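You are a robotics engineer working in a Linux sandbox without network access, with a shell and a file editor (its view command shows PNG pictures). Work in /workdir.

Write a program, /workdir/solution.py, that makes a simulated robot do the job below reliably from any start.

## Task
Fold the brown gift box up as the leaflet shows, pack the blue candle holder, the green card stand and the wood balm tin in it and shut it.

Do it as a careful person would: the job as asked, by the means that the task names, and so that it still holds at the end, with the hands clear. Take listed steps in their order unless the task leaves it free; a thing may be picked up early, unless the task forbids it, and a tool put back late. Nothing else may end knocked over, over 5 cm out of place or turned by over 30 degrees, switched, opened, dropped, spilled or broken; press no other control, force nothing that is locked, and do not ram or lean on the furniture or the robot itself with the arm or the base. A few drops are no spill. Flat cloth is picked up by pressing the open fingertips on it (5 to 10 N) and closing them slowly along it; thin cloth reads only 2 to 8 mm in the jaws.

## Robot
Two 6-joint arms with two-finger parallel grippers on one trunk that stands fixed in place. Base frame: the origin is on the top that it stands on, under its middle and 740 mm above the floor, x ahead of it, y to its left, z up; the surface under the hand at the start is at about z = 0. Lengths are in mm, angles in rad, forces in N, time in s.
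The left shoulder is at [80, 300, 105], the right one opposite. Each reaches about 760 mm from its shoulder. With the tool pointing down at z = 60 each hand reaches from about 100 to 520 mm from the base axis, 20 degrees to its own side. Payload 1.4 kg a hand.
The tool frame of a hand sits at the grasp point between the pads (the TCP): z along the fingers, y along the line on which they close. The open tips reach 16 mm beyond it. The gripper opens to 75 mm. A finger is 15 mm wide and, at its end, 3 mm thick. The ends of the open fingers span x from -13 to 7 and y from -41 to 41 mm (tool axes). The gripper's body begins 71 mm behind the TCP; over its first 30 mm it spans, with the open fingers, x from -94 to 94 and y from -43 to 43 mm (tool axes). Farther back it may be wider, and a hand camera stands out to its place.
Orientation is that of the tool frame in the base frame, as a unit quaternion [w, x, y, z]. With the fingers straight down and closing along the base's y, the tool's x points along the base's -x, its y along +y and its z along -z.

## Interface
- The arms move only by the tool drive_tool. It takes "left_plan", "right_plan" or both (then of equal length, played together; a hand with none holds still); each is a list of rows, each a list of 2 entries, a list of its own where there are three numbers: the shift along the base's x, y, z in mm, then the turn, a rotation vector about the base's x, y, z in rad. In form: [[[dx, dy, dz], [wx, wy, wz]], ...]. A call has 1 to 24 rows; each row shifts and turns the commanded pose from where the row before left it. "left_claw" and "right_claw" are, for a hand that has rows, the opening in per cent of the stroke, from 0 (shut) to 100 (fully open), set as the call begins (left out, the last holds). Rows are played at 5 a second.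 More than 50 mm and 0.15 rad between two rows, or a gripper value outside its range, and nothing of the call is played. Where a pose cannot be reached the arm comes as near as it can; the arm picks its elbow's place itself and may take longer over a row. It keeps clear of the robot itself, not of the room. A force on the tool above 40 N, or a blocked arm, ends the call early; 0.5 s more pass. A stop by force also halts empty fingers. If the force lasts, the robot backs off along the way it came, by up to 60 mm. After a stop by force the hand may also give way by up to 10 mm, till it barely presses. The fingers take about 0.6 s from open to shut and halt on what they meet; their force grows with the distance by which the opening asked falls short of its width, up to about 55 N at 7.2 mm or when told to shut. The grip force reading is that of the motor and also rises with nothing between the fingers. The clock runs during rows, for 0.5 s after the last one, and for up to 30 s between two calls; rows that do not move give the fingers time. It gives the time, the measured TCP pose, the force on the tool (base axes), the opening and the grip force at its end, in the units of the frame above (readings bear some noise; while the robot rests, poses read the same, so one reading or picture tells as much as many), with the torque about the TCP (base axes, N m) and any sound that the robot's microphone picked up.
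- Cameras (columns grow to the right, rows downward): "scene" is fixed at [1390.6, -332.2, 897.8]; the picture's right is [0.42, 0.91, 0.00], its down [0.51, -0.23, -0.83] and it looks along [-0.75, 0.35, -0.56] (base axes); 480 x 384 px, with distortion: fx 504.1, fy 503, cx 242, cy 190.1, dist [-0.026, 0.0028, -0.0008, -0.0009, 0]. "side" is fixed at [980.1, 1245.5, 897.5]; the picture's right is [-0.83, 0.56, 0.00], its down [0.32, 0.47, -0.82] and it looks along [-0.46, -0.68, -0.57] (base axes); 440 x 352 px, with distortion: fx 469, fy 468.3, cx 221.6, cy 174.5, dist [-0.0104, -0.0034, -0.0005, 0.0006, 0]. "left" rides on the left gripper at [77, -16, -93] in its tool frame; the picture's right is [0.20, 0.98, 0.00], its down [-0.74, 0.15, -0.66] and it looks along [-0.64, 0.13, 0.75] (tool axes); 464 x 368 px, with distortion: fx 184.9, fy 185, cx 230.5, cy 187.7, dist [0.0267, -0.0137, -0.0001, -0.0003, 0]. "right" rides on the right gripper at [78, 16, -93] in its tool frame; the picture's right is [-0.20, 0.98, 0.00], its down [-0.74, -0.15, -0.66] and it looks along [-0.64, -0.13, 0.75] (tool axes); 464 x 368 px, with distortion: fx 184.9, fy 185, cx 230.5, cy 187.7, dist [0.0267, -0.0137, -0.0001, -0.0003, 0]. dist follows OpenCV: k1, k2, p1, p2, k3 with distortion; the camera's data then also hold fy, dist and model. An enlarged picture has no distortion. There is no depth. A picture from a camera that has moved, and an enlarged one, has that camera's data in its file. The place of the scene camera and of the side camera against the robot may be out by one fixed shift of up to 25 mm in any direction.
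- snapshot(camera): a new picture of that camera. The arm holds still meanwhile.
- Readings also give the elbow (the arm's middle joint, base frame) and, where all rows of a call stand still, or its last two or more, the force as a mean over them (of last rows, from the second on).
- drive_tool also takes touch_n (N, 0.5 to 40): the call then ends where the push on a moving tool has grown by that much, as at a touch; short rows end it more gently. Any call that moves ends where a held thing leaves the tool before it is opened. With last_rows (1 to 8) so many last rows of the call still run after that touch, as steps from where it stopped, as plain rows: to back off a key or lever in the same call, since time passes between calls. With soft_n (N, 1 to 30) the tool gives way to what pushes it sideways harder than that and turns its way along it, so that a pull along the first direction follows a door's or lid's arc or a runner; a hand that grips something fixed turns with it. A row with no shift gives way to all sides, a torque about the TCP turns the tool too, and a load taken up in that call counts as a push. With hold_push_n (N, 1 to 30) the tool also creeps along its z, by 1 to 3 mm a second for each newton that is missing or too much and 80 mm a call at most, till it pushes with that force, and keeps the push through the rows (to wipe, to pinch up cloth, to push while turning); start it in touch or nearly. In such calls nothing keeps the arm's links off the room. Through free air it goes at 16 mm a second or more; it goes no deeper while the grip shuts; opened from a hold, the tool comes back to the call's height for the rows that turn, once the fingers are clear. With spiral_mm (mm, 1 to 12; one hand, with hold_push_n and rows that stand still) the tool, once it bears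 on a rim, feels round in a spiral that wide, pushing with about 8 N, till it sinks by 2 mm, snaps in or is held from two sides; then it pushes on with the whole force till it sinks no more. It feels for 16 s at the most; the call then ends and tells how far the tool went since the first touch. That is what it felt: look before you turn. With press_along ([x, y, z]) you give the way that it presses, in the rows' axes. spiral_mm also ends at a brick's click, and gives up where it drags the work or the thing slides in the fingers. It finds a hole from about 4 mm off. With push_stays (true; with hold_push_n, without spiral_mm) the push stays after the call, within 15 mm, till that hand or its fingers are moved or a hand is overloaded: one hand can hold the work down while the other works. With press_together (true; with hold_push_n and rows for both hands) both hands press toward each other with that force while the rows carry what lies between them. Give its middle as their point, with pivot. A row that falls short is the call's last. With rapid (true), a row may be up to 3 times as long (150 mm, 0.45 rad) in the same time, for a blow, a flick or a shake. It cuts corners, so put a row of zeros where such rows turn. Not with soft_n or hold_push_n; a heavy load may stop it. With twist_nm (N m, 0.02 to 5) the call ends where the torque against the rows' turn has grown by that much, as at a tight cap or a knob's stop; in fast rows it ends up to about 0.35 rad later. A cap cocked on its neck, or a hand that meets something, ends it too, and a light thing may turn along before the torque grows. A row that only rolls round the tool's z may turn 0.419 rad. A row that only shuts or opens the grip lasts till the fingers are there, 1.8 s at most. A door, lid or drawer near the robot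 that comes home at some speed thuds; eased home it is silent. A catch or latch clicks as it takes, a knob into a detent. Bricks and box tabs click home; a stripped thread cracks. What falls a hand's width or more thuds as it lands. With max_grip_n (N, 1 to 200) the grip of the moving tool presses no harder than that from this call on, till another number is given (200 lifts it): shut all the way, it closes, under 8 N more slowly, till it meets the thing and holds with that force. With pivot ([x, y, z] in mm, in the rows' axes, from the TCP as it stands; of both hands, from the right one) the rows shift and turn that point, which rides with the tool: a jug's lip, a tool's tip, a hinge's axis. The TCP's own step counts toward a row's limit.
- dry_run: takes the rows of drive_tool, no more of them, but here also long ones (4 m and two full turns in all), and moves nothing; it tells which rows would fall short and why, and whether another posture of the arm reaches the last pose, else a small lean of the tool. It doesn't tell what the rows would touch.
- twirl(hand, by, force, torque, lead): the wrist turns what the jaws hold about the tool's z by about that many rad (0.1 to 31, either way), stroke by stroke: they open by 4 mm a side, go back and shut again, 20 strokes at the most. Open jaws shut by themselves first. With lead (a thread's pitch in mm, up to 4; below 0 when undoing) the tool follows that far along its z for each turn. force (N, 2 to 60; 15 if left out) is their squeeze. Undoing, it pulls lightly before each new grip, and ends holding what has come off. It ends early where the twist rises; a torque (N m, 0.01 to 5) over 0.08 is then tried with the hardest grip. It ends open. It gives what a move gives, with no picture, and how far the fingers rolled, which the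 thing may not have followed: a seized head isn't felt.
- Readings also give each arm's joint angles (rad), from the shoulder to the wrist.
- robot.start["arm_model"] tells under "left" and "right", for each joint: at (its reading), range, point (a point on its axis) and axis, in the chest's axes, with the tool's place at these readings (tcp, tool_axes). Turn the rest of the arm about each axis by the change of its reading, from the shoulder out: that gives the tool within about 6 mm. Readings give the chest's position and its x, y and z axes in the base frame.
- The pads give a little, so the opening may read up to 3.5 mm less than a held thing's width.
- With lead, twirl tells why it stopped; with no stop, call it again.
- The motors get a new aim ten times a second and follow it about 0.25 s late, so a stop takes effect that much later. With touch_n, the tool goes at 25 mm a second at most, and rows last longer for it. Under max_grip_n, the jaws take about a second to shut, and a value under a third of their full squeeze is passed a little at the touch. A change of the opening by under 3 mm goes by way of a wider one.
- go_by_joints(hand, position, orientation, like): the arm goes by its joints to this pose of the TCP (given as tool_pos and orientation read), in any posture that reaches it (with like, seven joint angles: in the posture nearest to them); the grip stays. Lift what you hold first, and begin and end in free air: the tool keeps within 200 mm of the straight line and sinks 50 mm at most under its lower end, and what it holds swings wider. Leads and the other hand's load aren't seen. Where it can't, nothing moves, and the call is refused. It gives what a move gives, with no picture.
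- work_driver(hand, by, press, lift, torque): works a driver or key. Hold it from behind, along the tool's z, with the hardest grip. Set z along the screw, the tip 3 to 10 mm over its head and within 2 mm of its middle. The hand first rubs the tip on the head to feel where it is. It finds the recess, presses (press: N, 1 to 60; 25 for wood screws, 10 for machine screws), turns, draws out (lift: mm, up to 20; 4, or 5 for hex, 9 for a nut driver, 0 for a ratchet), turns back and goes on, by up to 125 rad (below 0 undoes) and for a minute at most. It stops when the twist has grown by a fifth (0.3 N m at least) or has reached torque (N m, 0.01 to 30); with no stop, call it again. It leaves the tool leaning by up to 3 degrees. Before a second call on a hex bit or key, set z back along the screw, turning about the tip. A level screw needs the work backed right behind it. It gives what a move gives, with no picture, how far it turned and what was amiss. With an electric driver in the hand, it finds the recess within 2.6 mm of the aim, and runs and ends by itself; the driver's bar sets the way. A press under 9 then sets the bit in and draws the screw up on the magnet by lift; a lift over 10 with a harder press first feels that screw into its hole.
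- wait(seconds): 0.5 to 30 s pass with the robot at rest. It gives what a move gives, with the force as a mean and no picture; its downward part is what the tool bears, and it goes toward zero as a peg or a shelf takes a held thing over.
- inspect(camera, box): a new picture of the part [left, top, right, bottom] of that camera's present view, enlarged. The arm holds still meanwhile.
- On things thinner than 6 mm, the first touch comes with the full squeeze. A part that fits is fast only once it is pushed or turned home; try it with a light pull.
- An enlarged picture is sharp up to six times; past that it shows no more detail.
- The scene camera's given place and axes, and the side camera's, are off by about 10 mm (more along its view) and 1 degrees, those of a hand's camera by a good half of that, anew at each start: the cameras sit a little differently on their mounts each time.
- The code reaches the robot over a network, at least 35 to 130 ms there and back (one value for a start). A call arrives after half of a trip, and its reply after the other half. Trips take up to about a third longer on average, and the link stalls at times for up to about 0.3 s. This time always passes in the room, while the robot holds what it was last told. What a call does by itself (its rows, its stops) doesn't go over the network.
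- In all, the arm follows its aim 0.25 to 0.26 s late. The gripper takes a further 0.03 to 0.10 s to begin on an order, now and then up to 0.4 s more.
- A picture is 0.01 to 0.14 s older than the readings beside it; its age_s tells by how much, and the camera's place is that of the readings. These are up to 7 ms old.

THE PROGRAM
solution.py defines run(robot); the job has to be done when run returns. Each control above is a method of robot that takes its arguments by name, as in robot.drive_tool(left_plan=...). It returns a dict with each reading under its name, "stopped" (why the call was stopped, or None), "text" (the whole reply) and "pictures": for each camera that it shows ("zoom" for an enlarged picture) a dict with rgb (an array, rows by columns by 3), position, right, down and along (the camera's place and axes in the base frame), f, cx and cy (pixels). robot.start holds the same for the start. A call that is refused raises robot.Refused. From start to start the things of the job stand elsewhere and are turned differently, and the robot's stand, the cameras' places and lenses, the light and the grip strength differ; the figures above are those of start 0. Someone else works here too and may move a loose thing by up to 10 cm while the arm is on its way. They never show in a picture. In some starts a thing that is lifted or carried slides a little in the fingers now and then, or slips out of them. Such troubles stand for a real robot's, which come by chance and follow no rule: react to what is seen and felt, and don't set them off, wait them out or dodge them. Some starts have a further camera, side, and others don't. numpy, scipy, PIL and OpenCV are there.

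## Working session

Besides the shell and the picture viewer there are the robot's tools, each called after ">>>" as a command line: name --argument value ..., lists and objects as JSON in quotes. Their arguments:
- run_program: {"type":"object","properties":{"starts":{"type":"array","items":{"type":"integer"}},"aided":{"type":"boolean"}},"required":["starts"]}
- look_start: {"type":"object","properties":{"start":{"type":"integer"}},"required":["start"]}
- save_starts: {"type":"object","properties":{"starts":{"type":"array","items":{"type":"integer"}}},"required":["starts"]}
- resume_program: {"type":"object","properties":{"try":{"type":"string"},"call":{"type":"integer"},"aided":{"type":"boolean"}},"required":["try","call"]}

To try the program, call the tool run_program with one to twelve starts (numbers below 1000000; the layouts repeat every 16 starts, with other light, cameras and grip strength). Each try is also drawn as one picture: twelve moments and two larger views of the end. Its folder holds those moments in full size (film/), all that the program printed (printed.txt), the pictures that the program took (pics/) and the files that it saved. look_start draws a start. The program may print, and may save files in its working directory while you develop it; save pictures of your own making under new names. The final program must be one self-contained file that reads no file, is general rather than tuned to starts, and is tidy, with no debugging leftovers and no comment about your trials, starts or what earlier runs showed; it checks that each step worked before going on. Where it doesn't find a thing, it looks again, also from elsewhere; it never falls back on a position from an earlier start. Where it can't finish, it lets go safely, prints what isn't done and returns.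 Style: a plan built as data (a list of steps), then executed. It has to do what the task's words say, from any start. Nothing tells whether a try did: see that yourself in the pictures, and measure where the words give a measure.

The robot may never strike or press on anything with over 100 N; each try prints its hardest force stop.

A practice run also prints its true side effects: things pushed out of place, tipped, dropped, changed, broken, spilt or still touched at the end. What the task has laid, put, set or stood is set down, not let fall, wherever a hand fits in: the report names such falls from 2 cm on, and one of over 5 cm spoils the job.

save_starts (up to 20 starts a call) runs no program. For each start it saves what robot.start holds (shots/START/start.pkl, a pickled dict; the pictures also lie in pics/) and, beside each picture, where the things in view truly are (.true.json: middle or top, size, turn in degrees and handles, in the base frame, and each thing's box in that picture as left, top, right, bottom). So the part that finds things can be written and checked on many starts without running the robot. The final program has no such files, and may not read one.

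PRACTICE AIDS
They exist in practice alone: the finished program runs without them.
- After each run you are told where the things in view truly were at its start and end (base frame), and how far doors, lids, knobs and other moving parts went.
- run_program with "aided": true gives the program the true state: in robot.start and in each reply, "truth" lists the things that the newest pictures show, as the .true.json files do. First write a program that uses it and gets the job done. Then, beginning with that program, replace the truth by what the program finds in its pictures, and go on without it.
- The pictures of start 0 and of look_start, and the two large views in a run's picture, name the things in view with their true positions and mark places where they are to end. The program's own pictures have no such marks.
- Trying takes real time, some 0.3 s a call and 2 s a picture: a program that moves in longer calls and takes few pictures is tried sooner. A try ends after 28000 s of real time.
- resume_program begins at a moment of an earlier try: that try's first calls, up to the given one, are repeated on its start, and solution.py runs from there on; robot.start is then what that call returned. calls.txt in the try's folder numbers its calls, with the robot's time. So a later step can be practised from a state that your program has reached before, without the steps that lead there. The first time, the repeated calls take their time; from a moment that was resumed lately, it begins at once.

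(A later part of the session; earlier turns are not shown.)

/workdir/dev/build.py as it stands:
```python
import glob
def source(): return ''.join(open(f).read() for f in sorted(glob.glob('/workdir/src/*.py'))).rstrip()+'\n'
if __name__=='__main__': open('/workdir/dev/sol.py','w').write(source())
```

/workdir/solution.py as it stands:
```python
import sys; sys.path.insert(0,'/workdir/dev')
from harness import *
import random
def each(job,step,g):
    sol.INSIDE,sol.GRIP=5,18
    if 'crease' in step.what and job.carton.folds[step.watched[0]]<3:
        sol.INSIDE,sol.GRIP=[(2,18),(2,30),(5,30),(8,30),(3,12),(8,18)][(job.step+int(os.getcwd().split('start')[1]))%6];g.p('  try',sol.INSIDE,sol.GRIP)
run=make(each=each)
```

```bash
cd /workdir && cat src/70_pack.py src/90_plan.py dev/harness.py; cat o t
```

```text
# ---------------------------------------------------------------- packing and shutting

# width: between the jaws; period: the turn after which it looks the same; spot: its place on the box's floor.
Thing = namedtuple("Thing", "name width period spot")
HOLDER = Thing("blue candle holder", 54, 60, (30, 33))
STAND = Thing("green card stand", 42, 180, (0, -38))
TIN = Thing("wood balm tin", 49, 1, (-35, 33))


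class Job(Folder):
    """Packs the folded box and shuts it."""

    def __init__(self, robot):
        super().__init__(robot)
        self.packed = set()

    def over(self, x, y, heading, z, lean):
        """The left tool with its jaws across a heading, leant away from the shoulder along it."""
        return on_table(x, y, heading) @ shift(z=z) @ turn(Y, -lean) @ shift(-4, 0, 6) @ DOWN

    def pack(self, thing):
        """Sets a thing down on its spot in the box."""
        hands = self.hands
        x, y, heading = self.find(thing)
        outward = np.array([x, y, 0]) - hands.arms[LEFT].points[0]
        source = (x, y, bearing(outward) + wrapped(heading - bearing(outward), thing.period))
        goal = (*self.carton.at(*thing.spot, 0)[:2], self.carton.place[2] + 180)
        lean, = self.easiest([(20,), (30,), (38,)], lambda a: [self.over(*source, z, a) for z in (19, 80)])
        hands.swing(LEFT, self.over(*source, 90, lean), OPEN)
        hands.move(LEFT, self.over(*source, 19, lean), pace=20)
        hands.grasp(LEFT, thing.name, thing.width - 5, thing.width + 3, 40)
        hands.move(LEFT, self.over(*source, 80, lean), self.over(*goal, 80, lean), carrying=True)
        hands.move(LEFT, self.over(*goal, 18, lean), pace=15)
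        hands.claw(LEFT, thing.width + 10)
        hands.move(LEFT, self.over(*goal, 90, lean))
        self.packed.add(thing)

    def hold_lid(self):
        """Raises the lid by one wing, and clamps it with the right jaws, which press the other wing flat."""
        hands = self.hands

        def fork(v, inside):
            lid = self.carton.crease("lid")
            return pointing(carry(lid, (86, -v, inside)), lid[:3, :3] @ (-sin(12), cos(12), 0), -lid[:3, 0])

        self.hold_wing(25)
        hands.move(LEFT, *[self.on_wing(a, 25) for a in stages(self.carton.folds["back"], 84, 5)],
                   force=(0, 0, -1.5), carrying=True)
        self.carton.folds.update(back=84, lid=4)
        hands.swing(RIGHT, fork(175, 11), 40)
        self.glance("back", "lid")
        hands.move(RIGHT, fork(100, 11))
        hands.move(RIGHT, fork(62, 11), pace=8)
        hands.move(RIGHT, fork(48, 5), claw=24, pace=4)
        hands.move(RIGHT, fork(46, 3), claw=0, pace=4)
        hands.grasp(RIGHT, "lid", 3, 9)
        self.carton.folds["wing+"] = 175
        hands.claw(LEFT, 28)
        hands.move(LEFT, hands.goals[LEFT] @ shift(z=-40))
        hands.move(LEFT, pose(self.carton.way(0, -28, 10)) @ hands.goals[LEFT], claw=0)

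    def glance(self, *names):
        self.carton = self.fit([self.picture(LEFT), self.picture(RIGHT)], names)

    def shut(self):
        """The right hand brings the lid down, while the left one tucks the free wing and the flap in."""
        hands = self.hands

        def at(lid, back=90):
            return self.carton.folded({"back": back, "lid": lid})

        def holding(lid, back=90):
            return shift(z=-1) @ at(lid, back).crease("lid") @ hold

        def on_wing(lid, fold=102, off=0):
            return pointing(carry(at(lid).crease("wing-", fold), (30, -10, -CARD / 2 - off)),
                            self.carton.way(-0.3, 0.4, -1), self.carton.way(0, 1, 0), 5)

        def on_flap(lid, fold=104, off=0):
            return pointing(carry(at(lid).crease("flap", fold), (22, 28, -CARD / 2 - off)),
                            self.carton.way(-0.55, 0, -1), self.carton.way(0, -1, 0)) @ shift(y=3)

        def on_lid(lid, off=0):
            return pointing(carry(at(lid).crease("lid"), (135, 25, -CARD / 2 - off)),
                            self.carton.way(-0.2, 0, -1), self.carton.way(0, -1, 0))

        def tuck(on, lids, push):
            hands.play({LEFT: hands.route(LEFT, map(on, lids), self.carton.way(*push), 8),
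                        RIGHT: hands.route(RIGHT, map(holding, lids), -self.carton.way(*push), 8)})

        def measure_hold():
            self.glance("back", "lid")
            return inverse(self.carton.crease("lid")) @ hands.arms[RIGHT].true_tool()

        self.hold_lid()
        hands.swing(LEFT, shift(z=10) @ on_wing(28, 55, 22))
        hold = measure_hold()
        start = np.array([self.carton.folds["lid"], self.carton.folds["back"]])
        hands.move(RIGHT, *[holding(*start + part * ((28, 90) - start)) for part in stages(0, 1, 0.12)], carrying=True)
        self.carton = at(28)
        hold = measure_hold()
        hands.move(LEFT, on_wing(28, 55, 8))
        tuck(on_wing, [28], (0, 2, 0))
        tuck(on_wing, stages(28, 52, 2.5), (0, 2, 0))
        hands.move(LEFT, on_wing(52, 70, 15), shift(z=90) @ on_wing(52, 70, 15))
        hands.move(RIGHT, *map(holding, stages(52, 66, 4)), carrying=True)
        self.carton = at(66).folded({"wing-": 88})
        hold = measure_hold()
        hands.swing(LEFT, shift(z=50) @ on_flap(66, 50, 15))
        hands.move(LEFT, on_flap(66, 50, 8), on_flap(66, 75))
        tuck(on_flap, [66], (-2, 0, 0))
        tuck(on_flap, stages(66, 79, 2), (-2, 0, 0))
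        hands.move(LEFT, on_flap(79, 90, 12), shift(z=40) @ on_flap(79, 90, 12), on_lid(79, 15))
        hands.move(LEFT, on_lid(79), force=(0, 0, -1), pace=6)

        # The right jaws leave low, so that the flattened wing unfolds inside the wall.
        opened = shift(z=10) @ hands.goals[RIGHT]
        hands.move(RIGHT, opened, opened, claw=32, pace=4, force=(0, 0, -1.5))
        for sunk, out in ((4, 15), (8, 30)):
            hands.move(RIGHT, shift(z=-sunk) @ opened @ shift(z=-out), pace=8, force=(0, 0, -1.5))
        hands.move(RIGHT, opened @ shift(z=-60), pace=10)
        hands.move(LEFT, on_lid(90), force=(0, 0, -8), pace=5)
        hands.move(LEFT, on_lid(90, 30), pace=5)
        hands.move(LEFT, on_lid(90, 80))
        self.carton = at(90).folded({"wing+": 90, "flap": 90})
        hands.park(RIGHT)


# ---------------------------------------------------------------- the plan

# A step is tried until its check holds. After each try the carton is looked at, the watched panels above all.
# After a failed try the plan goes back by so many steps; a step that is not vital may stay short of its check.
Step = namedtuple("Step", "what action check watched place tries back vital", defaults=((), None, 3, 0, True))


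def do(method, *arguments):
    return lambda job: method(job, *arguments)


def folded(name, least):
    return lambda job: job.carton.folds[name] >= least


def lies_at(place):
    return lambda job: job.away_from(place) < 24


def creasing(what, name, place, *alongs):
    return Step(f"crease {what}", do(Job.crease, name, alongs), folded(name, 50), [name], place, tries=8)


def bending(what, method, name, least):
    return Step(what, do(method, name), folded(name, least), [name], FRONT_PLACE, tries=2, vital=False)


def packing(thing):
    return Step(f"pack the {thing.name}", do(Job.pack, thing), lambda job: thing in job.packed, tries=5)


def is_rolled(job):
    return job.carton.folds["front"] > 80 and job.carton.folds["top"] + job.carton.folds["inner"] > 160


def is_locked(job):
    return job.hands.clicks >= 2


def is_shut(job):
    return all(job.carton.folds[name] > 82 for name in ("back", "lid", "flap", "wing+", "wing-"))


PLAN = [
    Step("find the blank", Job.survey, lambda job: job.carton is not None, ["side-"]),
    creasing("the first side", "side-", None, 0, -25, -45),
    Step("turn the front to the right hand", do(Job.bring, TO_FRONT_PLACE), lies_at(FRONT_PLACE)),
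    creasing("the second side", "side+", FRONT_PLACE, 0),
    bending("stand the first side up", Job.press_side, "side-", 84),
    bending("stand the second side up", Job.press_side, "side+", 84),
    bending("turn the second back ear in", Job.turn_ear, "back ear+", 70),
    bending("turn the second front ear in", Job.turn_ear, "front ear+", 70),
    bending("turn the first back ear in", Job.turn_ear, "back ear-", 70),
    bending("turn the first front ear in", Job.turn_ear, "front ear-", 70),
    Step("roll the front wall over the ears", Job.roll_front, is_rolled, ["front", "inner"], FRONT_PLACE, back=4),
    Step("press the tabs into the slots", Job.lock_front, is_locked, ["inner"], FRONT_PLACE, back=1),
    bending("square the second back ear", Job.sweep_ear, "back ear+", 84),
    bending("square the first back ear", Job.sweep_ear, "back ear-", 84),
    Step("turn the lid to the left hand", do(Job.bring, TO_LID_PLACE), lies_at(LID_PLACE), ["wing+"]),
    creasing("the first wing", "wing+", LID_PLACE, -14),
    creasing("the second wing", "wing-", LID_PLACE, 14),
    creasing("the flap", "flap", LID_PLACE, 0),
    Step("raise the back wall", Job.raise_back, folded("back", 8), ["back"]),
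    packing(HOLDER),
    packing(STAND),
    packing(TIN),
    Step("shut the lid, wings and flap inside", Job.shut, is_shut, ["lid"], tries=1),
]


def attempt(job, step):
    try:
        if step.place and not lies_at(step.place)(job):
            job.bring([step.place])
            job.look(*step.watched)
        step.action(job)
    except Trouble as trouble:
        print(f"{step.what}: {trouble}")
        job.let_go()
    job.look(*step.watched)


def execute(job, plan, index=0):
    """Works through a plan; returns the steps that are left undone."""
    tries = [0] * len(plan)
    while index < len(plan):
        step = plan[index]
        if step.check(job) or tries[index] == step.tries and not step.vital:
            index += 1
        elif tries[index] == step.tries:
            break
        else:
            tries[index] += 1
            attempt(job, step)
            if not step.check(job):
                index -= step.back
    return plan[index:]


def run(robot):
    undone = execute(Job(robot), PLAN)
    print("Not done: " + "; ".join(step.what for step in undone) if undone else "The box is packed and shut.")
"""development harness: run = make(...).  out.txt: a line an attempt; trace.txt: a line a call; data.pkl: pictures + truth; state.pkl: for resume"""
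import os; os.environ['OMP_NUM_THREADS']=os.environ['OPENBLAS_NUM_THREADS']='1'
import sys,pickle,traceback,time,shutil,copy
import sol
from sol import *
from spy import SH
cv2.setNumThreads(1)
I=lambda v:' '.join('%.0f'%x for x in v)
def short(k): return k.replace('front ear','fe').replace('back ear','be').replace('side','s').replace('wing','w')
def where(n=2): return ' '.join([f'{f.name}:{f.lineno}' for f in traceback.extract_stack() if f.filename.endswith('sol.py') and f.name not in('execute','attempt','<lambda>','play','drive','call','move','swing','claw','wait')][:n])
def stream(path):
    with open(path,'rb') as f:
        while True:
            try: yield pickle.load(f)
            except EOFError: return
class Spy:
    def __init__(s,robot):
        s.r=robot;s.start=robot.start;s.Refused=robot.Refused;s.f=open('out.txt','w');s.tr=open('trace.txt','w');s.job=None;s.t=0;s.n=0
        s.folds={};s.place=None;s.tilt=0;s.things={};s.shown={};s.note(robot.start);s.G=np.eye(4)
    def p(s,*a): print(*a,file=s.f,flush=True);print('#',*a,file=s.tr,flush=True)
    def note(s,r):
        s.fresh=set()
        for t in r.get('truth') or []:
            s.things[t['name']]=t;k=SH.get(t['name'][15:])
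            if 'moves' in t and k: s.folds[k]=t['now'];s.fresh.add(k)
            if t['name']=='brown gift box': s.place=np.array([*t['centre'][:2],wrapped(t['yaw']-90)]);s.tilt=t['tilt']
    def state(s,shown,tol=1.5):
        if s.place is None: return ''
        ch={k:v for k,v in sorted(s.folds.items()) if abs(v-shown.get(k,0))>tol};shown.update(ch)
        return f"| {I(s.place)}{' t%d'%s.tilt if s.tilt else ''} "+' '.join(f'{short(k)}={v:.0f}' for k,v in ch.items())
    def truth(s):
        if s.place is None: return None
        F=s.G@on_table(*s.place);return Carton([*F[:2,3],bearing(F[:,0])]).folded(s.folds)
    def __getattr__(s,n):
        def f(**k):
            r=getattr(s.r,n)(**k);s.n+=1;s.note(r);s.t=r.get('t',s.t)
            if r.get('pictures'): s.pic=list(r['pictures'].values())[0]
            return r
        return f
def pack(p): return {**p,'rgb':cv2.imencode('.png',np.asarray(p['rgb']))[1]}
def unpack(p): return {**p,'rgb':cv2.imdecode(p['rgb'],1)}
def make(vision='truth',last=99,src=None,at=None,first=None,film=(),patch=None,each=None):
    def run(robot):
        g=Spy(robot);t0=time.time();shutil.copy(sol.__file__,'sol_used.py');data=open('data.pkl','wb');states=open('state.pkl','wb');shots=open('film.pkl','wb');shown={};cams={}
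        def dump(f,x): pickle.dump(x,f);f.flush()
        def zoom(tag):
            for cam in('scene','side'):
                try:
                    if cam not in cams: cams[cam]=View(robot.snapshot(camera=cam)['pictures'][cam]);g.n+=1
                except robot.Refused: continue
                v=cams[cam];p=g.truth().at(-20,0,50);(x,y),(H,W)=v.pixels(p),v.rgb.shape[:2];a=min(210*v.focal[0]/np.linalg.norm(p-v.frame[:3,3]),W/2-1);b=a*H/W;x=np.clip(x,a,W-a);y=np.clip(y,b,H-b)
                g.inspect(camera=cam,box=[int(round(q)) for q in(x-a,y-b,x+a,y+b)]);dump(shots,(tag,cam,pack(g.pic)))
        def call(H,control,**k):
            r=Hands.call(H,control,**k)
            if control!='wait':
                o=f'{g.n} {g.t:.0f} {where()}';M=(j.carton.frame if j.carton else np.eye(4))[:3,:3].T
                for h,A in H.arms.items():
                    if h+'_plan' in k or 'hand' in k: o+=f" {h[0].upper()} {I(M@(carry(A.true_tool(),16*Z)-carry(H.goals[h],16*Z)))} F {I(M@A.force)} o{A.opening:.0f}"
                bad=[l[:110] for l in r['text'].split('\n') if 'out of reach' in l or l.startswith('stopped') or 'heard' in l]
                print(o,g.state(g.shown),*bad,file=g.tr,flush=True)
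                if bad and 'click' not in bad[0]: g.p('  !!',g.n,where(),*[b.replace('out of reach, approached as far as the arm can','') for b in bad])
                if any(f in where(3) for f in film) and 'look' not in where(3): zoom(f'{g.n} {where(1)}')
            return r
        class H2(Hands): pass
        H2.call=call
        def diff(c):
            t=g.truth()
            if t is None: return ''
            e=c.place-t.place;e[2]=wrapped(e[2]);bad={short(k):round(c.folds[k]-t.folds[k]) for k in t.folds if abs(c.folds[k]-t.folds[k])>7}
            return f' ERR {I(e)} {bad}' if np.abs(e/[3.5,3.5,1.6]).max()>1 or bad else ''
        class J(Job):
            def picture(s,side,*a):
                v=Job.picture(s,side,*a);v.raw=(side,pack(g.pic),v.joints,{h:(A.joints,A.opening) for h,A in s.hands.arms.items()});return v
            def log(s,kind,views,*a): dump(data,dict(kind=kind,where=where(),n=g.n,step=s.step,args=a,views=[v.raw for v in views],prior=copy.deepcopy(s.carton),truth=g.truth(),G=g.G,things={k:t for k,t in g.things.items() if 'gift' not in k},arms=s.hands.arms))
            def learn(s,views):
                s.log('learn',views);t=g.truth()
                if vision=='truth':
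                    M=[Match(v,t,camera=(12,.04)) for v in views];c=calibrate(list(s.hands.arms.values()),[m for m in M if m.share>.55],t);g.p('shares',I([100*m.share for m in M]))
                else: c=Job.learn(s,views)
                if t is not None:
                    g.p('gauge',(c.place-t.place).round(1))
                    if np.abs(c.place-t.place).max()<15: g.G=on_table(*c.place[:2],(c.place[2]+t.place[2])/2)@inverse(t.frame)
                return c
            def fit(s,views,names,*a):
                s.log('fit',views,names,*a)
                if vision=='truth': return g.truth()
                return Job.fit(s,views,names,*a)
            if vision=='truth' or not hasattr(Job,'find'):
              def find(s,thing):
                for tg,d,ps in(((340,-10,20),290,LOOKOUTS[0]),(None,190,[(20,0,0)])):
                    V=[]
                    for p in ps:
                        s.hands.swing(LEFT,s.lookout(np.array(tg or (*g.things[thing.name]['centre'][:2],20)),d,(24,*p[1:])),75);V.append(s.picture(LEFT))
                    s.log('find',V,thing)
                t=g.things[thing.name];return (*carry(g.G,t['centre'])[:2],t.get('yaw',0))
        if src:
            st=[e for e in stream(f'/workdir/runs/{src}/state.pkl') if e['n']==at][0];j=J.__new__(J);vars(j).update(st['job']);j.hands=H2.__new__(H2);vars(j.hands).update(st['hands'],robot=g)
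            g.G,g.n,g.folds,g.things=st['G'],at,{**st['folds'],**g.folds},{**st['things'],**g.things};start=st['index'] if first is None else first;shown.update(g.folds)
        else: j=J(g);j.hands.__class__=H2;start=0
        if patch: patch(j,g)
        real=sol.attempt
        def attempt(job,step):
            job.step=i=[id(x) for x in PLAN].index(id(step));c=time.process_time()
            if each: each(job,step,g)
            try: return real(job,step)
            finally:
                k=job.carton
                g.p(f'{i} {step.what[:22]} n{g.n} t{g.t:.0f} c{time.process_time()-c:.0f}',g.state(shown)+diff(k) if g.place is not None and k else k and f"{I(k.place)} "+' '.join(f'{short(n)}={k.folds[n]:.0f}' for n in step.watched))
                dump(states,dict(n=g.n,index=i,G=g.G,folds=g.folds,things=g.things,job={a:b for a,b in vars(job).items() if a!='hands'},hands={a:b for a,b in vars(job.hands).items() if a!='robot'}))
        sol.attempt=attempt;sol.print=lambda *a:g.p('  >',*[str(x)[:120] for x in a])
        try:
            left=execute(j,PLAN[:last],start);g.p('LEFT UNDONE '+left[0].what if left else 'DONE')
        except Exception:
            e=traceback.format_exc().split('\n');g.p(*[l[-45:] for l in e if 'File' in l][2:],e[-2])
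        g.p('real',round(time.time()-t0),'cpu',round(time.process_time()))
    return run
#!/bin/bash
cd /workdir; n=${1:-$(ls -d runs/* | tail -1 | cut -c6-8)}; for d in runs/${n}*; do echo "== $d"; cut -c1-190 $d/out.txt; tail -3 $d/printed.txt; done; true
#!/bin/bash
# ./t RUN first last [all]
awk -v a=$2 -v b=$3 -v all=$4 '$1>=a && $1<=b && $1!="#" && (all || $0!~/ look:/)' /workdir/runs/$1/trace.txt | sed 's/ [a-z_]*:/ :/2' | cut -c1-160
```

```bash
cd /workdir && python3 dev/build.py && python3 dev/fake.py 5 99 1 | tail -30
```

```text
9 turn_ear:925 gap 30 finger body
10 roll_front:1002 gap 13 body body
10 roll_front:1003 gap -1 body body
10 roll_front:1004 gap -7 body body
10 roll_front:1005 gap 15 body body
12 sweep_ear:948 swing:628 left room 2 z 90 [ 84.  90. -27.]
16 look:728 swing:628 leaflet 27 stalk
17 crease:786 swing:628 left room -2 z 83 [ 82.  89. -64.]
18 raise_back:1051 slide:830 left room -1 z 31 [ 84.  74. -11.]
18 raise_back:1052 leaflet 28 wrist
18 raise_back:1053 leaflet 29 wrist
22 shut:1154 hold_lid:1113 near {'wing+/column': 3}
22 shut:1154 hold_lid:1114 near {'wing+/column': 1}
22 shut:1154 hold_lid:1115 claw:631 near {'wing+/column': 1}
22 shut:1162 tuck:1147 near {'flap/body': -5}
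22 shut:1163 tuck:1147 near {'flap/body': -13, 'wing-/body': 1}
22 shut:1165 low 13
22 shut:1168 swing:628 leaflet 35 upper
22 shut:1169 leaflet 30 upper
22 shut:1172 leaflet 27 upper
22 shut:1177 low 10
22 shut:1179 low 13
22 shut:1179 low 9
22 shut:1180 low 12
22 shut:1181 near {'flap/body': 2}
22 shut:1182 near {'flap/body': 6}

 5 704 s 440 calls 80 pictures
```

>>> run_program --starts '[3,5,8,12,13]' --aided true

```text
start 3: the program ran to its end; ended at 1327 s after 856 calls; force stops 8, the hardest at 42 N; side effects: tee red was pushed out of place; tee red is still touched; picture: runs/064_start3/film.png
truly, at the start (base frame, mm): brown gift box middle [282.0, 260.0, 2.0], turned 96.0 degrees; blue candle holder middle [315.0, -10.0, 14.0], turned 86.0 degrees; brown gift box inside top [280.0, 260.0, 3.0], turned 96.0 degrees; green card stand middle [399.0, -16.0, 14.0], turned 86.0 degrees; wood balm tin middle [484.0, -22.0, 14.0], turned 86.0 degrees; folded green t-shirt middle [455.0, -245.0, 31.0], turned 91.0 degrees; brown gift box front wall middle [388.0, 270.0, 2.0], turned to -0.0 degrees (shut 90.0, open 0.0); brown gift box wall top middle [416.0, 273.0, 2.0], turned to 0.0 degrees (shut 90.0, open 0.0); folded green t-shirt middle [445.0, -249.0, 10.0], turned 89.0 degrees; brown gift box inner wall middle [443.0, 276.0, 2.0], turned to 0.0 degrees (shut 90.0, open 0.0); brown gift box right front ear middle [378.0, 381.0, 2.0], turned to 0.0 degrees (shut 90.0, open 0.0); brown gift box left front ear middle [400.0, 160.0, 2.0], turned to 0.0 degrees (shut 90.0, open 0.0); brown gift box right side middle [271.0, 371.0, 2.0], turned to -0.0 degrees (shut 90.0, open 0.0); blue t-shirt middle [208.0, -283.0, 31.0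], its own corners (two of the hem, then the upper outer ends) [[285.0, -276.0, 1.0], [213.0, -286.0, 1.0], [157.0, -182.0, 1.0], [262.0, -358.0, 1.0]], the middle of its top edge [123.0, -259.0, 5.0], 20% lying open; brown gift box left side middle [293.0, 149.0, 2.0], turned to 0.0 degrees (shut 90.0, open 0.0); brown gift box back wall middle [176.0, 249.0, 2.0], turned to 0.1 degrees (shut 90.0, open 0.0)
truly, at the end (base frame, mm): brown gift box middle [640.0, 139.0, -209.0], turned 82.0 degrees; blue candle holder middle [342.0, -118.0, 14.0], turned 66.0 degrees; brown gift box inside top [641.0, 140.0, -208.0], turned 82.0 degrees; green card stand middle [481.0, -107.0, 14.0], turned 92.0 degrees; wood balm tin middle [526.0, -79.0, 14.0], turned 87.0 degrees; red t-shirt middle [500.0, 241.0, 38.0], its own corners (two of the hem, then the upper outer ends) [[290.0, 166.0, 3.0], [504.0, 174.0, 2.0], [614.0, 243.0, 83.0], [505.0, 421.0, 3.0]], the middle of its top edge [563.0, 216.0, 51.0], 38% lying open; brown gift box left lid wing middle [598.0, 170.0, 18.0], turned to -1.1 degrees (shut 90.0, open 0.0); blue t-shirt middle [208.0, -283.0, 31.0], its own corners (two of the hem, then the upper outer ends) [[285.0, -276.0, 1.0], [213.0, -286.0, 1.0], [157.0, -182.0, 1.0], [262.0, -358.0, 1.0]], the middle of its top edge [123.0, -259.0, 5.0], 20% lying open; folded green t-shirt middle [455.0, -246.0, 31.0], turned 92.0 degrees; brown gift box lid flap middle [593.0, 306.0, 40.0], turned to -0.7 degrees (shut 90.0, open 0.0); folded green t-shirt middle [445.0, -251.0, 10.0], turned 89.0 degrees; brown gift box lid middle [611.0, 253.0, -39.0], turned to -2.5 degrees (shut 90.0, open 0.0); grey order tray middle [418.0, -80.0, 6.0], turned 92.0 degrees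; brown gift box left back ear middle [649.0, 132.0, -107.0], turned to 86.1 degrees (shut 90.0, open 0.0); brown gift box back wall middle [628.0, 197.0, -121.0], turned to -2.2 degrees (shut 90.0, open 0.0); brown gift box right lid wing middle [638.0, 329.0, -81.0], turned to 66.5 degrees (shut 90.0, open 0.0)
truly, parts that move: brown gift box front wall turns from 90 (shut) to 0 (open) degrees: -0 at the start, -2.5 to 104.9 on the way, 89.4 at the end; brown gift box wall top turns from 90 (shut) to 0 (open) degrees: 0 at the start, -0.3 to 98.1 on the way, 90.7 at the end; brown gift box inner wall turns from 90 (shut) to 0 (open) degrees: 0 at the start, -0.1 to 108.1 on the way, 88.5 at the end; brown gift box right front ear turns from 90 (shut) to 0 (open) degrees: 0 at the start, -6.2 to 159.6 on the way, 89.6 at the end; brown gift box left front ear turns from 90 (shut) to 0 (open) degrees: 0 at the start, -0.2 to 163.7 on the way, 89.6 at the end; brown gift box right side turns from 90 (shut) to 0 (open) degrees: -0 at the start, -0 to 139.2 on the way, 89.6 at the end; brown gift box left side turns from 90 (shut) to 0 (open) degrees: 0 at the start, 0 to 130.9 on the way, 89.2 at the end; brown gift box back wall turns from 90 (shut) to 0 (open) degrees: 0.1 at the start, -2.5 to 7.5 on the way, -2.2 at the end

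start 5: the program ran to its end; ended at 1104 s after 697 calls; force stops 1, the hardest at 40 N; side effects: none; picture: runs/064_start5/film.png
truly, at the start (base frame, mm): brown gift box middle [338.0, 247.0, 2.0], turned 113.0 degrees; blue candle holder middle [324.0, -17.0, 14.0], turned 84.0 degrees; brown gift box inside top [336.0, 246.0, 3.0], turned 113.0 degrees; green card stand middle [409.0, -26.0, 14.0], turned 84.0 degrees; wood balm tin middle [494.0, -34.0, 14.0], turned 84.0 degrees; folded green t-shirt middle [455.0, -245.0, 31.0], turned 91.0 degrees; brown gift box front wall middle [436.0, 288.0, 2.0], turned to -0.0 degrees (shut 90.0, open 0.0); folded green t-shirt middle [445.0, -249.0, 10.0], turned 89.0 degrees; brown gift box wall top middle [462.0, 299.0, 2.0], turned to -0.0 degrees (shut 90.0, open 0.0); brown gift box inner wall middle [487.0, 309.0, 2.0], turned to 0.0 degrees (shut 90.0, open 0.0); brown gift box right front ear middle [394.0, 391.0, 2.0], turned to -0.0 degrees (shut 90.0, open 0.0); brown gift box right side middle [295.0, 349.0, 2.0], turned to 0.0 degrees (shut 90.0, open 0.0); brown gift box left front ear middle [480.0, 186.0, 2.0], turned to -0.0 degrees (shut 90.0, open 0.0); brown gift box left side middle [381.0, 144.0, 2.0], turned to 0.0 degrees (shut 90.0, open 0.0); blue t-shirt middle [208.0, -283.0, 31.0], its own corners (two of the hem, then the upper outer ends) [[285.0, -276.0, 1.0], [213.0, -286.0, 1.0], [157.0, -182.0, 1.0], [262.0, -358.0, 1.0]], the middle of its top edge [123.0, -259.0, 5.0], 20% lying open; brown gift box back wall middle [240.0, 205.0, 2.0], turned to -0.0 degrees (shut 90.0, open 0.0)
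truly, at the end (base frame, mm): brown gift box middle [315.0, 215.0, 2.0], turned -80.0 degrees; blue candle holder middle [324.0, -17.0, 14.0], turned 84.0 degrees; brown gift box inside top [317.0, 215.0, 3.0], turned -80.0 degrees; green card stand middle [409.0, -26.0, 14.0], turned 84.0 degrees; wood balm tin middle [494.0, -34.0, 14.0], turned 84.0 degrees; brown gift box left back ear middle [381.0, 286.0, 26.0], turned to 91.8 degrees (shut 90.0, open 0.0); brown gift box left side middle [300.0, 300.0, 26.0], turned to 89.2 degrees (shut 90.0, open 0.0); brown gift box wall top middle [237.0, 201.0, 51.0], turned to 90.1 degrees (shut 90.0, open 0.0); brown gift box right back ear middle [402.0, 170.0, 26.0], turned to 89.3 degrees (shut 90.0, open 0.0); brown gift box left front ear middle [228.0, 258.0, 26.0], turned to 89.6 degrees (shut 90.0, open 0.0); brown gift box back wall middle [420.0, 233.0, 2.0], turned to -0.0 degrees (shut 90.0, open 0.0); brown gift box inner wall middle [241.0, 202.0, 26.0], turned to 89.0 degrees (shut 90.0, open 0.0); folded green t-shirt middle [455.0, -245.0, 31.0], turned 91.0 degrees; brown gift box front wall middle [234.0, 201.0, 26.0], turned to 89.4 degrees (shut 90.0, open 0.0); blue t-shirt middle [208.0, -283.0, 31.0], its own corners (two of the hem, then the upper outer ends) [[285.0, -276.0, 1.0], [213.0, -286.0, 1.0], [157.0, -182.0, 1.0], [262.0, -358.0, 1.0]], the middle of its top edge [123.0, -259.0, 5.0], 20% lying open; brown gift box left lid wing middle [489.0, 336.0, 55.0], turned to 63.6 degrees (shut 90.0, open 0.0)
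truly, parts that move: brown gift box front wall turns from 90 (shut) to 0 (open) degrees: -0 at the start, -2.7 to 94.7 on the way, 89.4 at the end; brown gift box wall top turns from 90 (shut) to 0 (open) degrees: -0 at the start, -0.2 to 97.7 on the way, 90.1 at the end; brown gift box inner wall turns from 90 (shut) to 0 (open) degrees: 0 at the start, 0 to 107.3 on the way, 89 at the end; brown gift box right front ear turns from 90 (shut) to 0 (open) degrees: -0 at the start, -6.2 to 158.7 on the way, 89.6 at the end; brown gift box right side turns from 90 (shut) to 0 (open) degrees: 0 at the start, 0 to 138.8 on the way, 89.3 at the end; brown gift box left front ear turns from 90 (shut) to 0 (open) degrees: -0 at the start, -1.2 to 161.7 on the way, 89.6 at the end; brown gift box left side turns from 90 (shut) to 0 (open) degrees: 0 at the start, 0 to 133.4 on the way, 89.2 at the end; brown gift box back wall turns from 90 (shut) to 0 (open) degrees: -0 at the start, -2.3 to 11.8 on the way, -0 at the end

start 8: the program ran to its end; ended at 929 s after 584 calls; force stops 2, the hardest at 46 N; side effects: none; picture: runs/064_start8/film.png
truly, at the start (base frame, mm): brown gift box middle [462.0, 274.0, 2.0], turned 111.0 degrees; blue candle holder middle [200.0, 2.0, 14.0], turned 77.0 degrees; brown gift box inside top [461.0, 273.0, 3.0], turned 111.0 degrees; green card stand middle [283.0, -18.0, 14.0], turned 77.0 degrees; wood balm tin middle [366.0, -38.0, 14.0], turned 77.0 degrees; folded green t-shirt middle [455.0, -245.0, 31.0], turned 91.0 degrees; folded green t-shirt middle [445.0, -249.0, 10.0], turned 89.0 degrees; brown gift box back wall middle [363.0, 236.0, 2.0], turned to -0.0 degrees (shut 90.0, open 0.0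); brown gift box right side middle [422.0, 378.0, 2.0], turned to 0.0 degrees (shut 90.0, open 0.0); brown gift box right back ear middle [324.0, 340.0, 2.0], turned to 0.0 degrees (shut 90.0, open 0.0); brown gift box front wall middle [561.0, 312.0, 2.0], turned to -0.0 degrees (shut 90.0, open 0.0); brown gift box lid middle [269.0, 199.0, 2.0], turned to 0.0 degrees (shut 90.0, open 0.0); brown gift box left side middle [502.0, 170.0, 2.0], turned to 0.0 degrees (shut 90.0, open 0.0); brown gift box left back ear middle [403.0, 132.0, 2.0], turned to 0.0 degrees (shut 90.0, open 0.0); brown gift box right lid wing middle [229.0, 292.0, 2.0], turned to 0.0 degrees (shut 90.0, open 0.0); brown gift box right front ear middle [522.0, 416.0, 2.0], turned to -0.0 degrees (shut 90.0, open 0.0)
truly, at the end (base frame, mm): brown gift box middle [365.0, 312.0, 2.0], turned -4.0 degrees; blue candle holder middle [200.0, -2.0, 14.0], turned 77.0 degrees; brown gift box inside top [365.0, 314.0, 3.0], turned -4.0 degrees; green card stand middle [283.0, -21.0, 14.0], turned 77.0 degrees; wood balm tin middle [366.0, -40.0, 14.0], turned 77.0 degrees; brown gift box inner wall middle [359.0, 221.0, 62.0], turned to 70.7 degrees (shut 90.0, open 0.0); brown gift box left side middle [272.0, 318.0, 25.0], turned to 75.3 degrees (shut 90.0, open 0.0); brown gift box left front ear middle [295.0, 235.0, 33.0], turned to 84.0 degrees (shut 90.0, open 0.0); brown gift box left back ear middle [304.0, 396.0, 32.0], turned to 87.6 degrees (shut 90.0, open 0.0); brown gift box wall top middle [358.0, 201.0, 45.0], turned to 20.7 degrees (shut 90.0, open 0.0); brown gift box front wall middle [359.0, 216.0, 22.0], turned to 54.3 degrees (shut 90.0, open 0.0); blue t-shirt middle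 [208.0, -283.0, 31.0], its own corners (two of the hem, then the upper outer ends) [[285.0, -276.0, 1.0], [213.0, -286.0, 1.0], [157.0, -182.0, 1.0], [262.0, -358.0, 1.0]], the middle of its top edge [123.0, -259.0, 5.0], 20% lying open; brown gift box right front ear middle [421.0, 227.0, 30.0], turned to 83.4 degrees (shut 90.0, open 0.0); brown gift box right back ear middle [433.0, 390.0, 30.0], turned to 83.4 degrees (shut 90.0, open 0.0); brown gift box right side middle [455.0, 307.0, 26.0], turned to 81.7 degrees (shut 90.0, open 0.0); folded green t-shirt middle [455.0, -245.0, 31.0], turned 91.0 degrees
truly, parts that move: brown gift box back wall turns from 90 (shut) to 0 (open) degrees: -0 at the start, -2.4 to 6.4 on the way, -0 at the end; brown gift box right side turns from 90 (shut) to 0 (open) degrees: 0 at the start, 0 to 138 on the way, 81.7 at the end; brown gift box right back ear turns from 90 (shut) to 0 (open) degrees: 0 at the start, -5 to 157.5 on the way, 83.4 at the end; brown gift box front wall turns from 90 (shut) to 0 (open) degrees: -0 at the start, -3.4 to 95.6 on the way, 54.3 at the end; brown gift box lid turns from 90 (shut) to 0 (open) degrees: 0 at the start, -0.3 to 0.1 on the way, 0 at the end; brown gift box left side turns from 90 (shut) to 0 (open) degrees: 0 at the start, 0 to 130.4 on the way, 75.3 at the end; brown gift box left back ear turns from 90 (shut) to 0 (open) degrees: 0 at the start, 0 to 164.4 on the way, 87.6 at the end; brown gift box right lid wing turns from 90 (shut) to 0 (open) degrees: 0 at the start, 0 to 0.2 on the way, 0.2 at the end

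start 12: the program ran to its end; ended at 902 s after 584 calls; force stops 2, the hardest at 46 N; side effects: none; picture: runs/064_start12/film.png
truly, at the start (base frame, mm): brown gift box middle [295.0, 246.0, 2.0], turned 110.0 degrees; blue candle holder middle [317.0, -15.0, 14.0], turned 85.0 degrees; brown gift box inside top [293.0, 246.0, 3.0], turned 110.0 degrees; green card stand middle [401.0, -22.0, 14.0], turned 85.0 degrees; wood balm tin middle [486.0, -29.0, 14.0], turned 85.0 degrees; folded green t-shirt middle [455.0, -245.0, 31.0], turned 91.0 degrees; brown gift box front wall middle [394.0, 283.0, 2.0], turned to -0.0 degrees (shut 90.0, open 0.0); brown gift box wall top middle [421.0, 293.0, 2.0], turned to 0.0 degrees (shut 90.0, open 0.0); brown gift box inner wall middle [446.0, 303.0, 2.0], turned to 0.0 degrees (shut 90.0, open 0.0); folded green t-shirt middle [445.0, -249.0, 10.0], turned 89.0 degrees; brown gift box right front ear middle [357.0, 388.0, 2.0], turned to -0.0 degrees (shut 90.0, open 0.0); brown gift box left front ear middle [434.0, 180.0, 2.0], turned to -0.0 degrees (shut 90.0, open 0.0); brown gift box right side middle [256.0, 351.0, 2.0], turned to -0.0 degrees (shut 90.0, open 0.0); brown gift box left side middle [333.0, 142.0, 2.0], turned to -0.0 degrees (shut 90.0, open 0.0); blue t-shirt middle [208.0, -283.0, 31.0], its own corners (two of the hem, then the upper outer ends) [[285.0, -276.0, 1.0], [213.0, -286.0, 1.0], [157.0, -182.0, 1.0], [262.0, -358.0, 1.0]], the middle of its top edge [123.0, -259.0, 5.0], 20% lying open; brown gift box back wall middle [195.0, 209.0, 2.0], turned to -0.0 degrees (shut 90.0, open 0.0)
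truly, at the end (base frame, mm): brown gift box middle [374.0, 339.0, 2.0], turned -6.0 degrees; blue candle holder middle [317.0, -15.0, 14.0], turned 85.0 degrees; brown gift box inside top [374.0, 340.0, 3.0], turned -6.0 degrees; green card stand middle [401.0, -22.0, 14.0], turned 85.0 degrees; wood balm tin middle [486.0, -29.0, 14.0], turned 85.0 degrees; brown gift box inner wall middle [366.0, 265.0, 59.0], turned to 1.5 degrees (shut 90.0, open 0.0); brown gift box left front ear middle [300.0, 273.0, 34.0], turned to 101.0 degrees (shut 90.0, open 0.0); brown gift box wall top middle [364.0, 240.0, 47.0], turned to 88.8 degrees (shut 90.0, open 0.0); brown gift box left side middle [280.0, 348.0, 25.0], turned to 71.7 degrees (shut 90.0, open 0.0); brown gift box front wall middle [364.0, 247.0, 24.0], turned to 64.8 degrees (shut 90.0, open 0.0); brown gift box left back ear middle [314.0, 424.0, 33.0], turned to 88.6 degrees (shut 90.0, open 0.0); brown gift box right front ear middle [428.0, 260.0, 30.0], turned to 101.3 degrees (shut 90.0, open 0.0); folded green t-shirt middle [455.0, -245.0, 31.0], turned 91.0 degrees; blue t-shirt middle [208.0, -283.0, 31.0], its own corners (two of the hem, then the upper outer ends) [[285.0, -276.0, 1.0], [213.0, -286.0, 1.0], [157.0, -182.0, 1.0], [262.0, -358.0, 1.0]], the middle of its top edge [123.0, -259.0, 5.0], 20% lying open; brown gift box right side middle [463.0, 330.0, 26.0], turned to 81.8 degrees (shut 90.0, open 0.0); folded green t-shirt middle [445.0, -249.0, 10.0], turned 89.0 degrees
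truly, parts that move: brown gift box front wall turns from 90 (shut) to 0 (open) degrees: -0 at the start, -3.4 to 112 on the way, 64.8 at the end; brown gift box wall top turns from 90 (shut) to 0 (open) degrees: 0 at the start, -0.2 to 159.5 on the way, 88.8 at the end; brown gift box inner wall turns from 90 (shut) to 0 (open) degrees: 0 at the start, -10.9 to 11.7 on the way, 1.5 at the end; brown gift box right front ear turns from 90 (shut) to 0 (open) degrees: -0 at the start, -5.7 to 171.5 on the way, 101.3 at the end; brown gift box left front ear turns from 90 (shut) to 0 (open) degrees: -0 at the start, -0.1 to 171.3 on the way, 101 at the end; brown gift box right side turns from 90 (shut) to 0 (open) degrees: -0 at the start, -0 to 138.6 on the way, 81.8 at the end; brown gift box left side turns from 90 (shut) to 0 (open) degrees: -0 at the start, -0 to 130.3 on the way, 71.7 at the end; brown gift box back wall turns from 90 (shut) to 0 (open) degrees: -0 at the start, -1.3 to 7.4 on the way, 0 at the end

start 13: the program ran to its end; ended at 1090 s after 690 calls; force stops 0; side effects: none; picture: runs/064_start13/film.png
truly, at the start (base frame, mm): brown gift box middle [448.0, 233.0, 2.0], turned 83.0 degrees; blue candle holder middle [328.0, -23.0, 14.0], turned 86.0 degrees; brown gift box inside top [446.0, 233.0, 3.0], turned 83.0 degrees; green card stand middle [413.0, -29.0, 14.0], turned 86.0 degrees; wood balm tin middle [498.0, -34.0, 14.0], turned 86.0 degrees; folded green t-shirt middle [455.0, -245.0, 31.0], turned 91.0 degrees; folded green t-shirt middle [445.0, -249.0, 10.0], turned 89.0 degrees; brown gift box right back ear middle [356.0, 355.0, 2.0], turned to 0.0 degrees (shut 90.0, open 0.0); brown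 gift box back wall middle [342.0, 245.0, 2.0], turned to -0.0 degrees (shut 90.0, open 0.0); brown gift box right side middle [461.0, 343.0, 2.0], turned to 0.0 degrees (shut 90.0, open 0.0); brown gift box right lid wing middle [251.0, 357.0, 2.0], turned to 0.0 degrees (shut 90.0, open 0.0); brown gift box lid middle [242.0, 256.0, 2.0], turned to 0.0 degrees (shut 90.0, open 0.0); brown gift box right front ear middle [567.0, 330.0, 2.0], turned to -0.0 degrees (shut 90.0, open 0.0); brown gift box front wall middle [554.0, 220.0, 2.0], turned to -0.0 degrees (shut 90.0, open 0.0); brown gift box left back ear middle [330.0, 134.0, 2.0], turned to 0.0 degrees (shut 90.0, open 0.0); brown gift box left side middle [435.0, 122.0, 2.0], turned to 0.0 degrees (shut 90.0, open 0.0)
truly, at the end (base frame, mm): brown gift box middle [317.0, 213.0, 2.0], turned -81.0 degrees; blue candle holder middle [328.0, -23.0, 14.0], turned 86.0 degrees; brown gift box inside top [319.0, 214.0, 3.0], turned -81.0 degrees; green card stand middle [413.0, -29.0, 14.0], turned 86.0 degrees; wood balm tin middle [498.0, -34.0, 14.0], turned 86.0 degrees; brown gift box left back ear middle [385.0, 284.0, 26.0], turned to 91.5 degrees (shut 90.0, open 0.0); brown gift box left side middle [304.0, 299.0, 26.0], turned to 89.2 degrees (shut 90.0, open 0.0); brown gift box wall top middle [240.0, 201.0, 51.0], turned to 90.4 degrees (shut 90.0, open 0.0); brown gift box right back ear middle [404.0, 167.0, 26.0], turned to 90.3 degrees (shut 90.0, open 0.0); brown gift box back wall middle [422.0, 230.0, 2.0], turned to -0.0 degrees (shut 90.0, open 0.0); brown gift box left front ear middle [231.0, 258.0, 26.0], turned to 89.6 degrees (shut 90.0, open 0.0); brown gift box inner wall middle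 [244.0, 202.0, 26.0], turned to 88.8 degrees (shut 90.0, open 0.0); folded green t-shirt middle [455.0, -245.0, 31.0], turned 91.0 degrees; brown gift box front wall middle [236.0, 201.0, 26.0], turned to 89.4 degrees (shut 90.0, open 0.0); brown gift box left lid wing middle [493.0, 333.0, 55.0], turned to 62.6 degrees (shut 90.0, open 0.0); blue t-shirt middle [208.0, -283.0, 31.0], its own corners (two of the hem, then the upper outer ends) [[285.0, -276.0, 1.0], [213.0, -286.0, 1.0], [157.0, -182.0, 1.0], [262.0, -358.0, 1.0]], the middle of its top edge [123.0, -259.0, 5.0], 20% lying open
truly, parts that move: brown gift box right back ear turns from 90 (shut) to 0 (open) degrees: 0 at the start, -5.7 to 172 on the way, 90.3 at the end; brown gift box back wall turns from 90 (shut) to 0 (open) degrees: -0 at the start, -2.3 to 11.6 on the way, -0 at the end; brown gift box right side turns from 90 (shut) to 0 (open) degrees: 0 at the start, 0 to 138.6 on the way, 89.4 at the end; brown gift box right lid wing turns from 90 (shut) to 0 (open) degrees: 0 at the start, 0 to 130.2 on the way, 60.9 at the end; brown gift box lid turns from 90 (shut) to 0 (open) degrees: 0 at the start, -0.2 to 67.3 on the way, 28.8 at the end; brown gift box right front ear turns from 90 (shut) to 0 (open) degrees: -0 at the start, -5.5 to 160 on the way, 89.6 at the end; brown gift box front wall turns from 90 (shut) to 0 (open) degrees: -0 at the start, -4.5 to 95.8 on the way, 89.4 at the end; brown gift box left back ear turns from 90 (shut) to 0 (open) degrees: 0 at the start, -0.2 to 172 on the way, 91.5 at the end
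```

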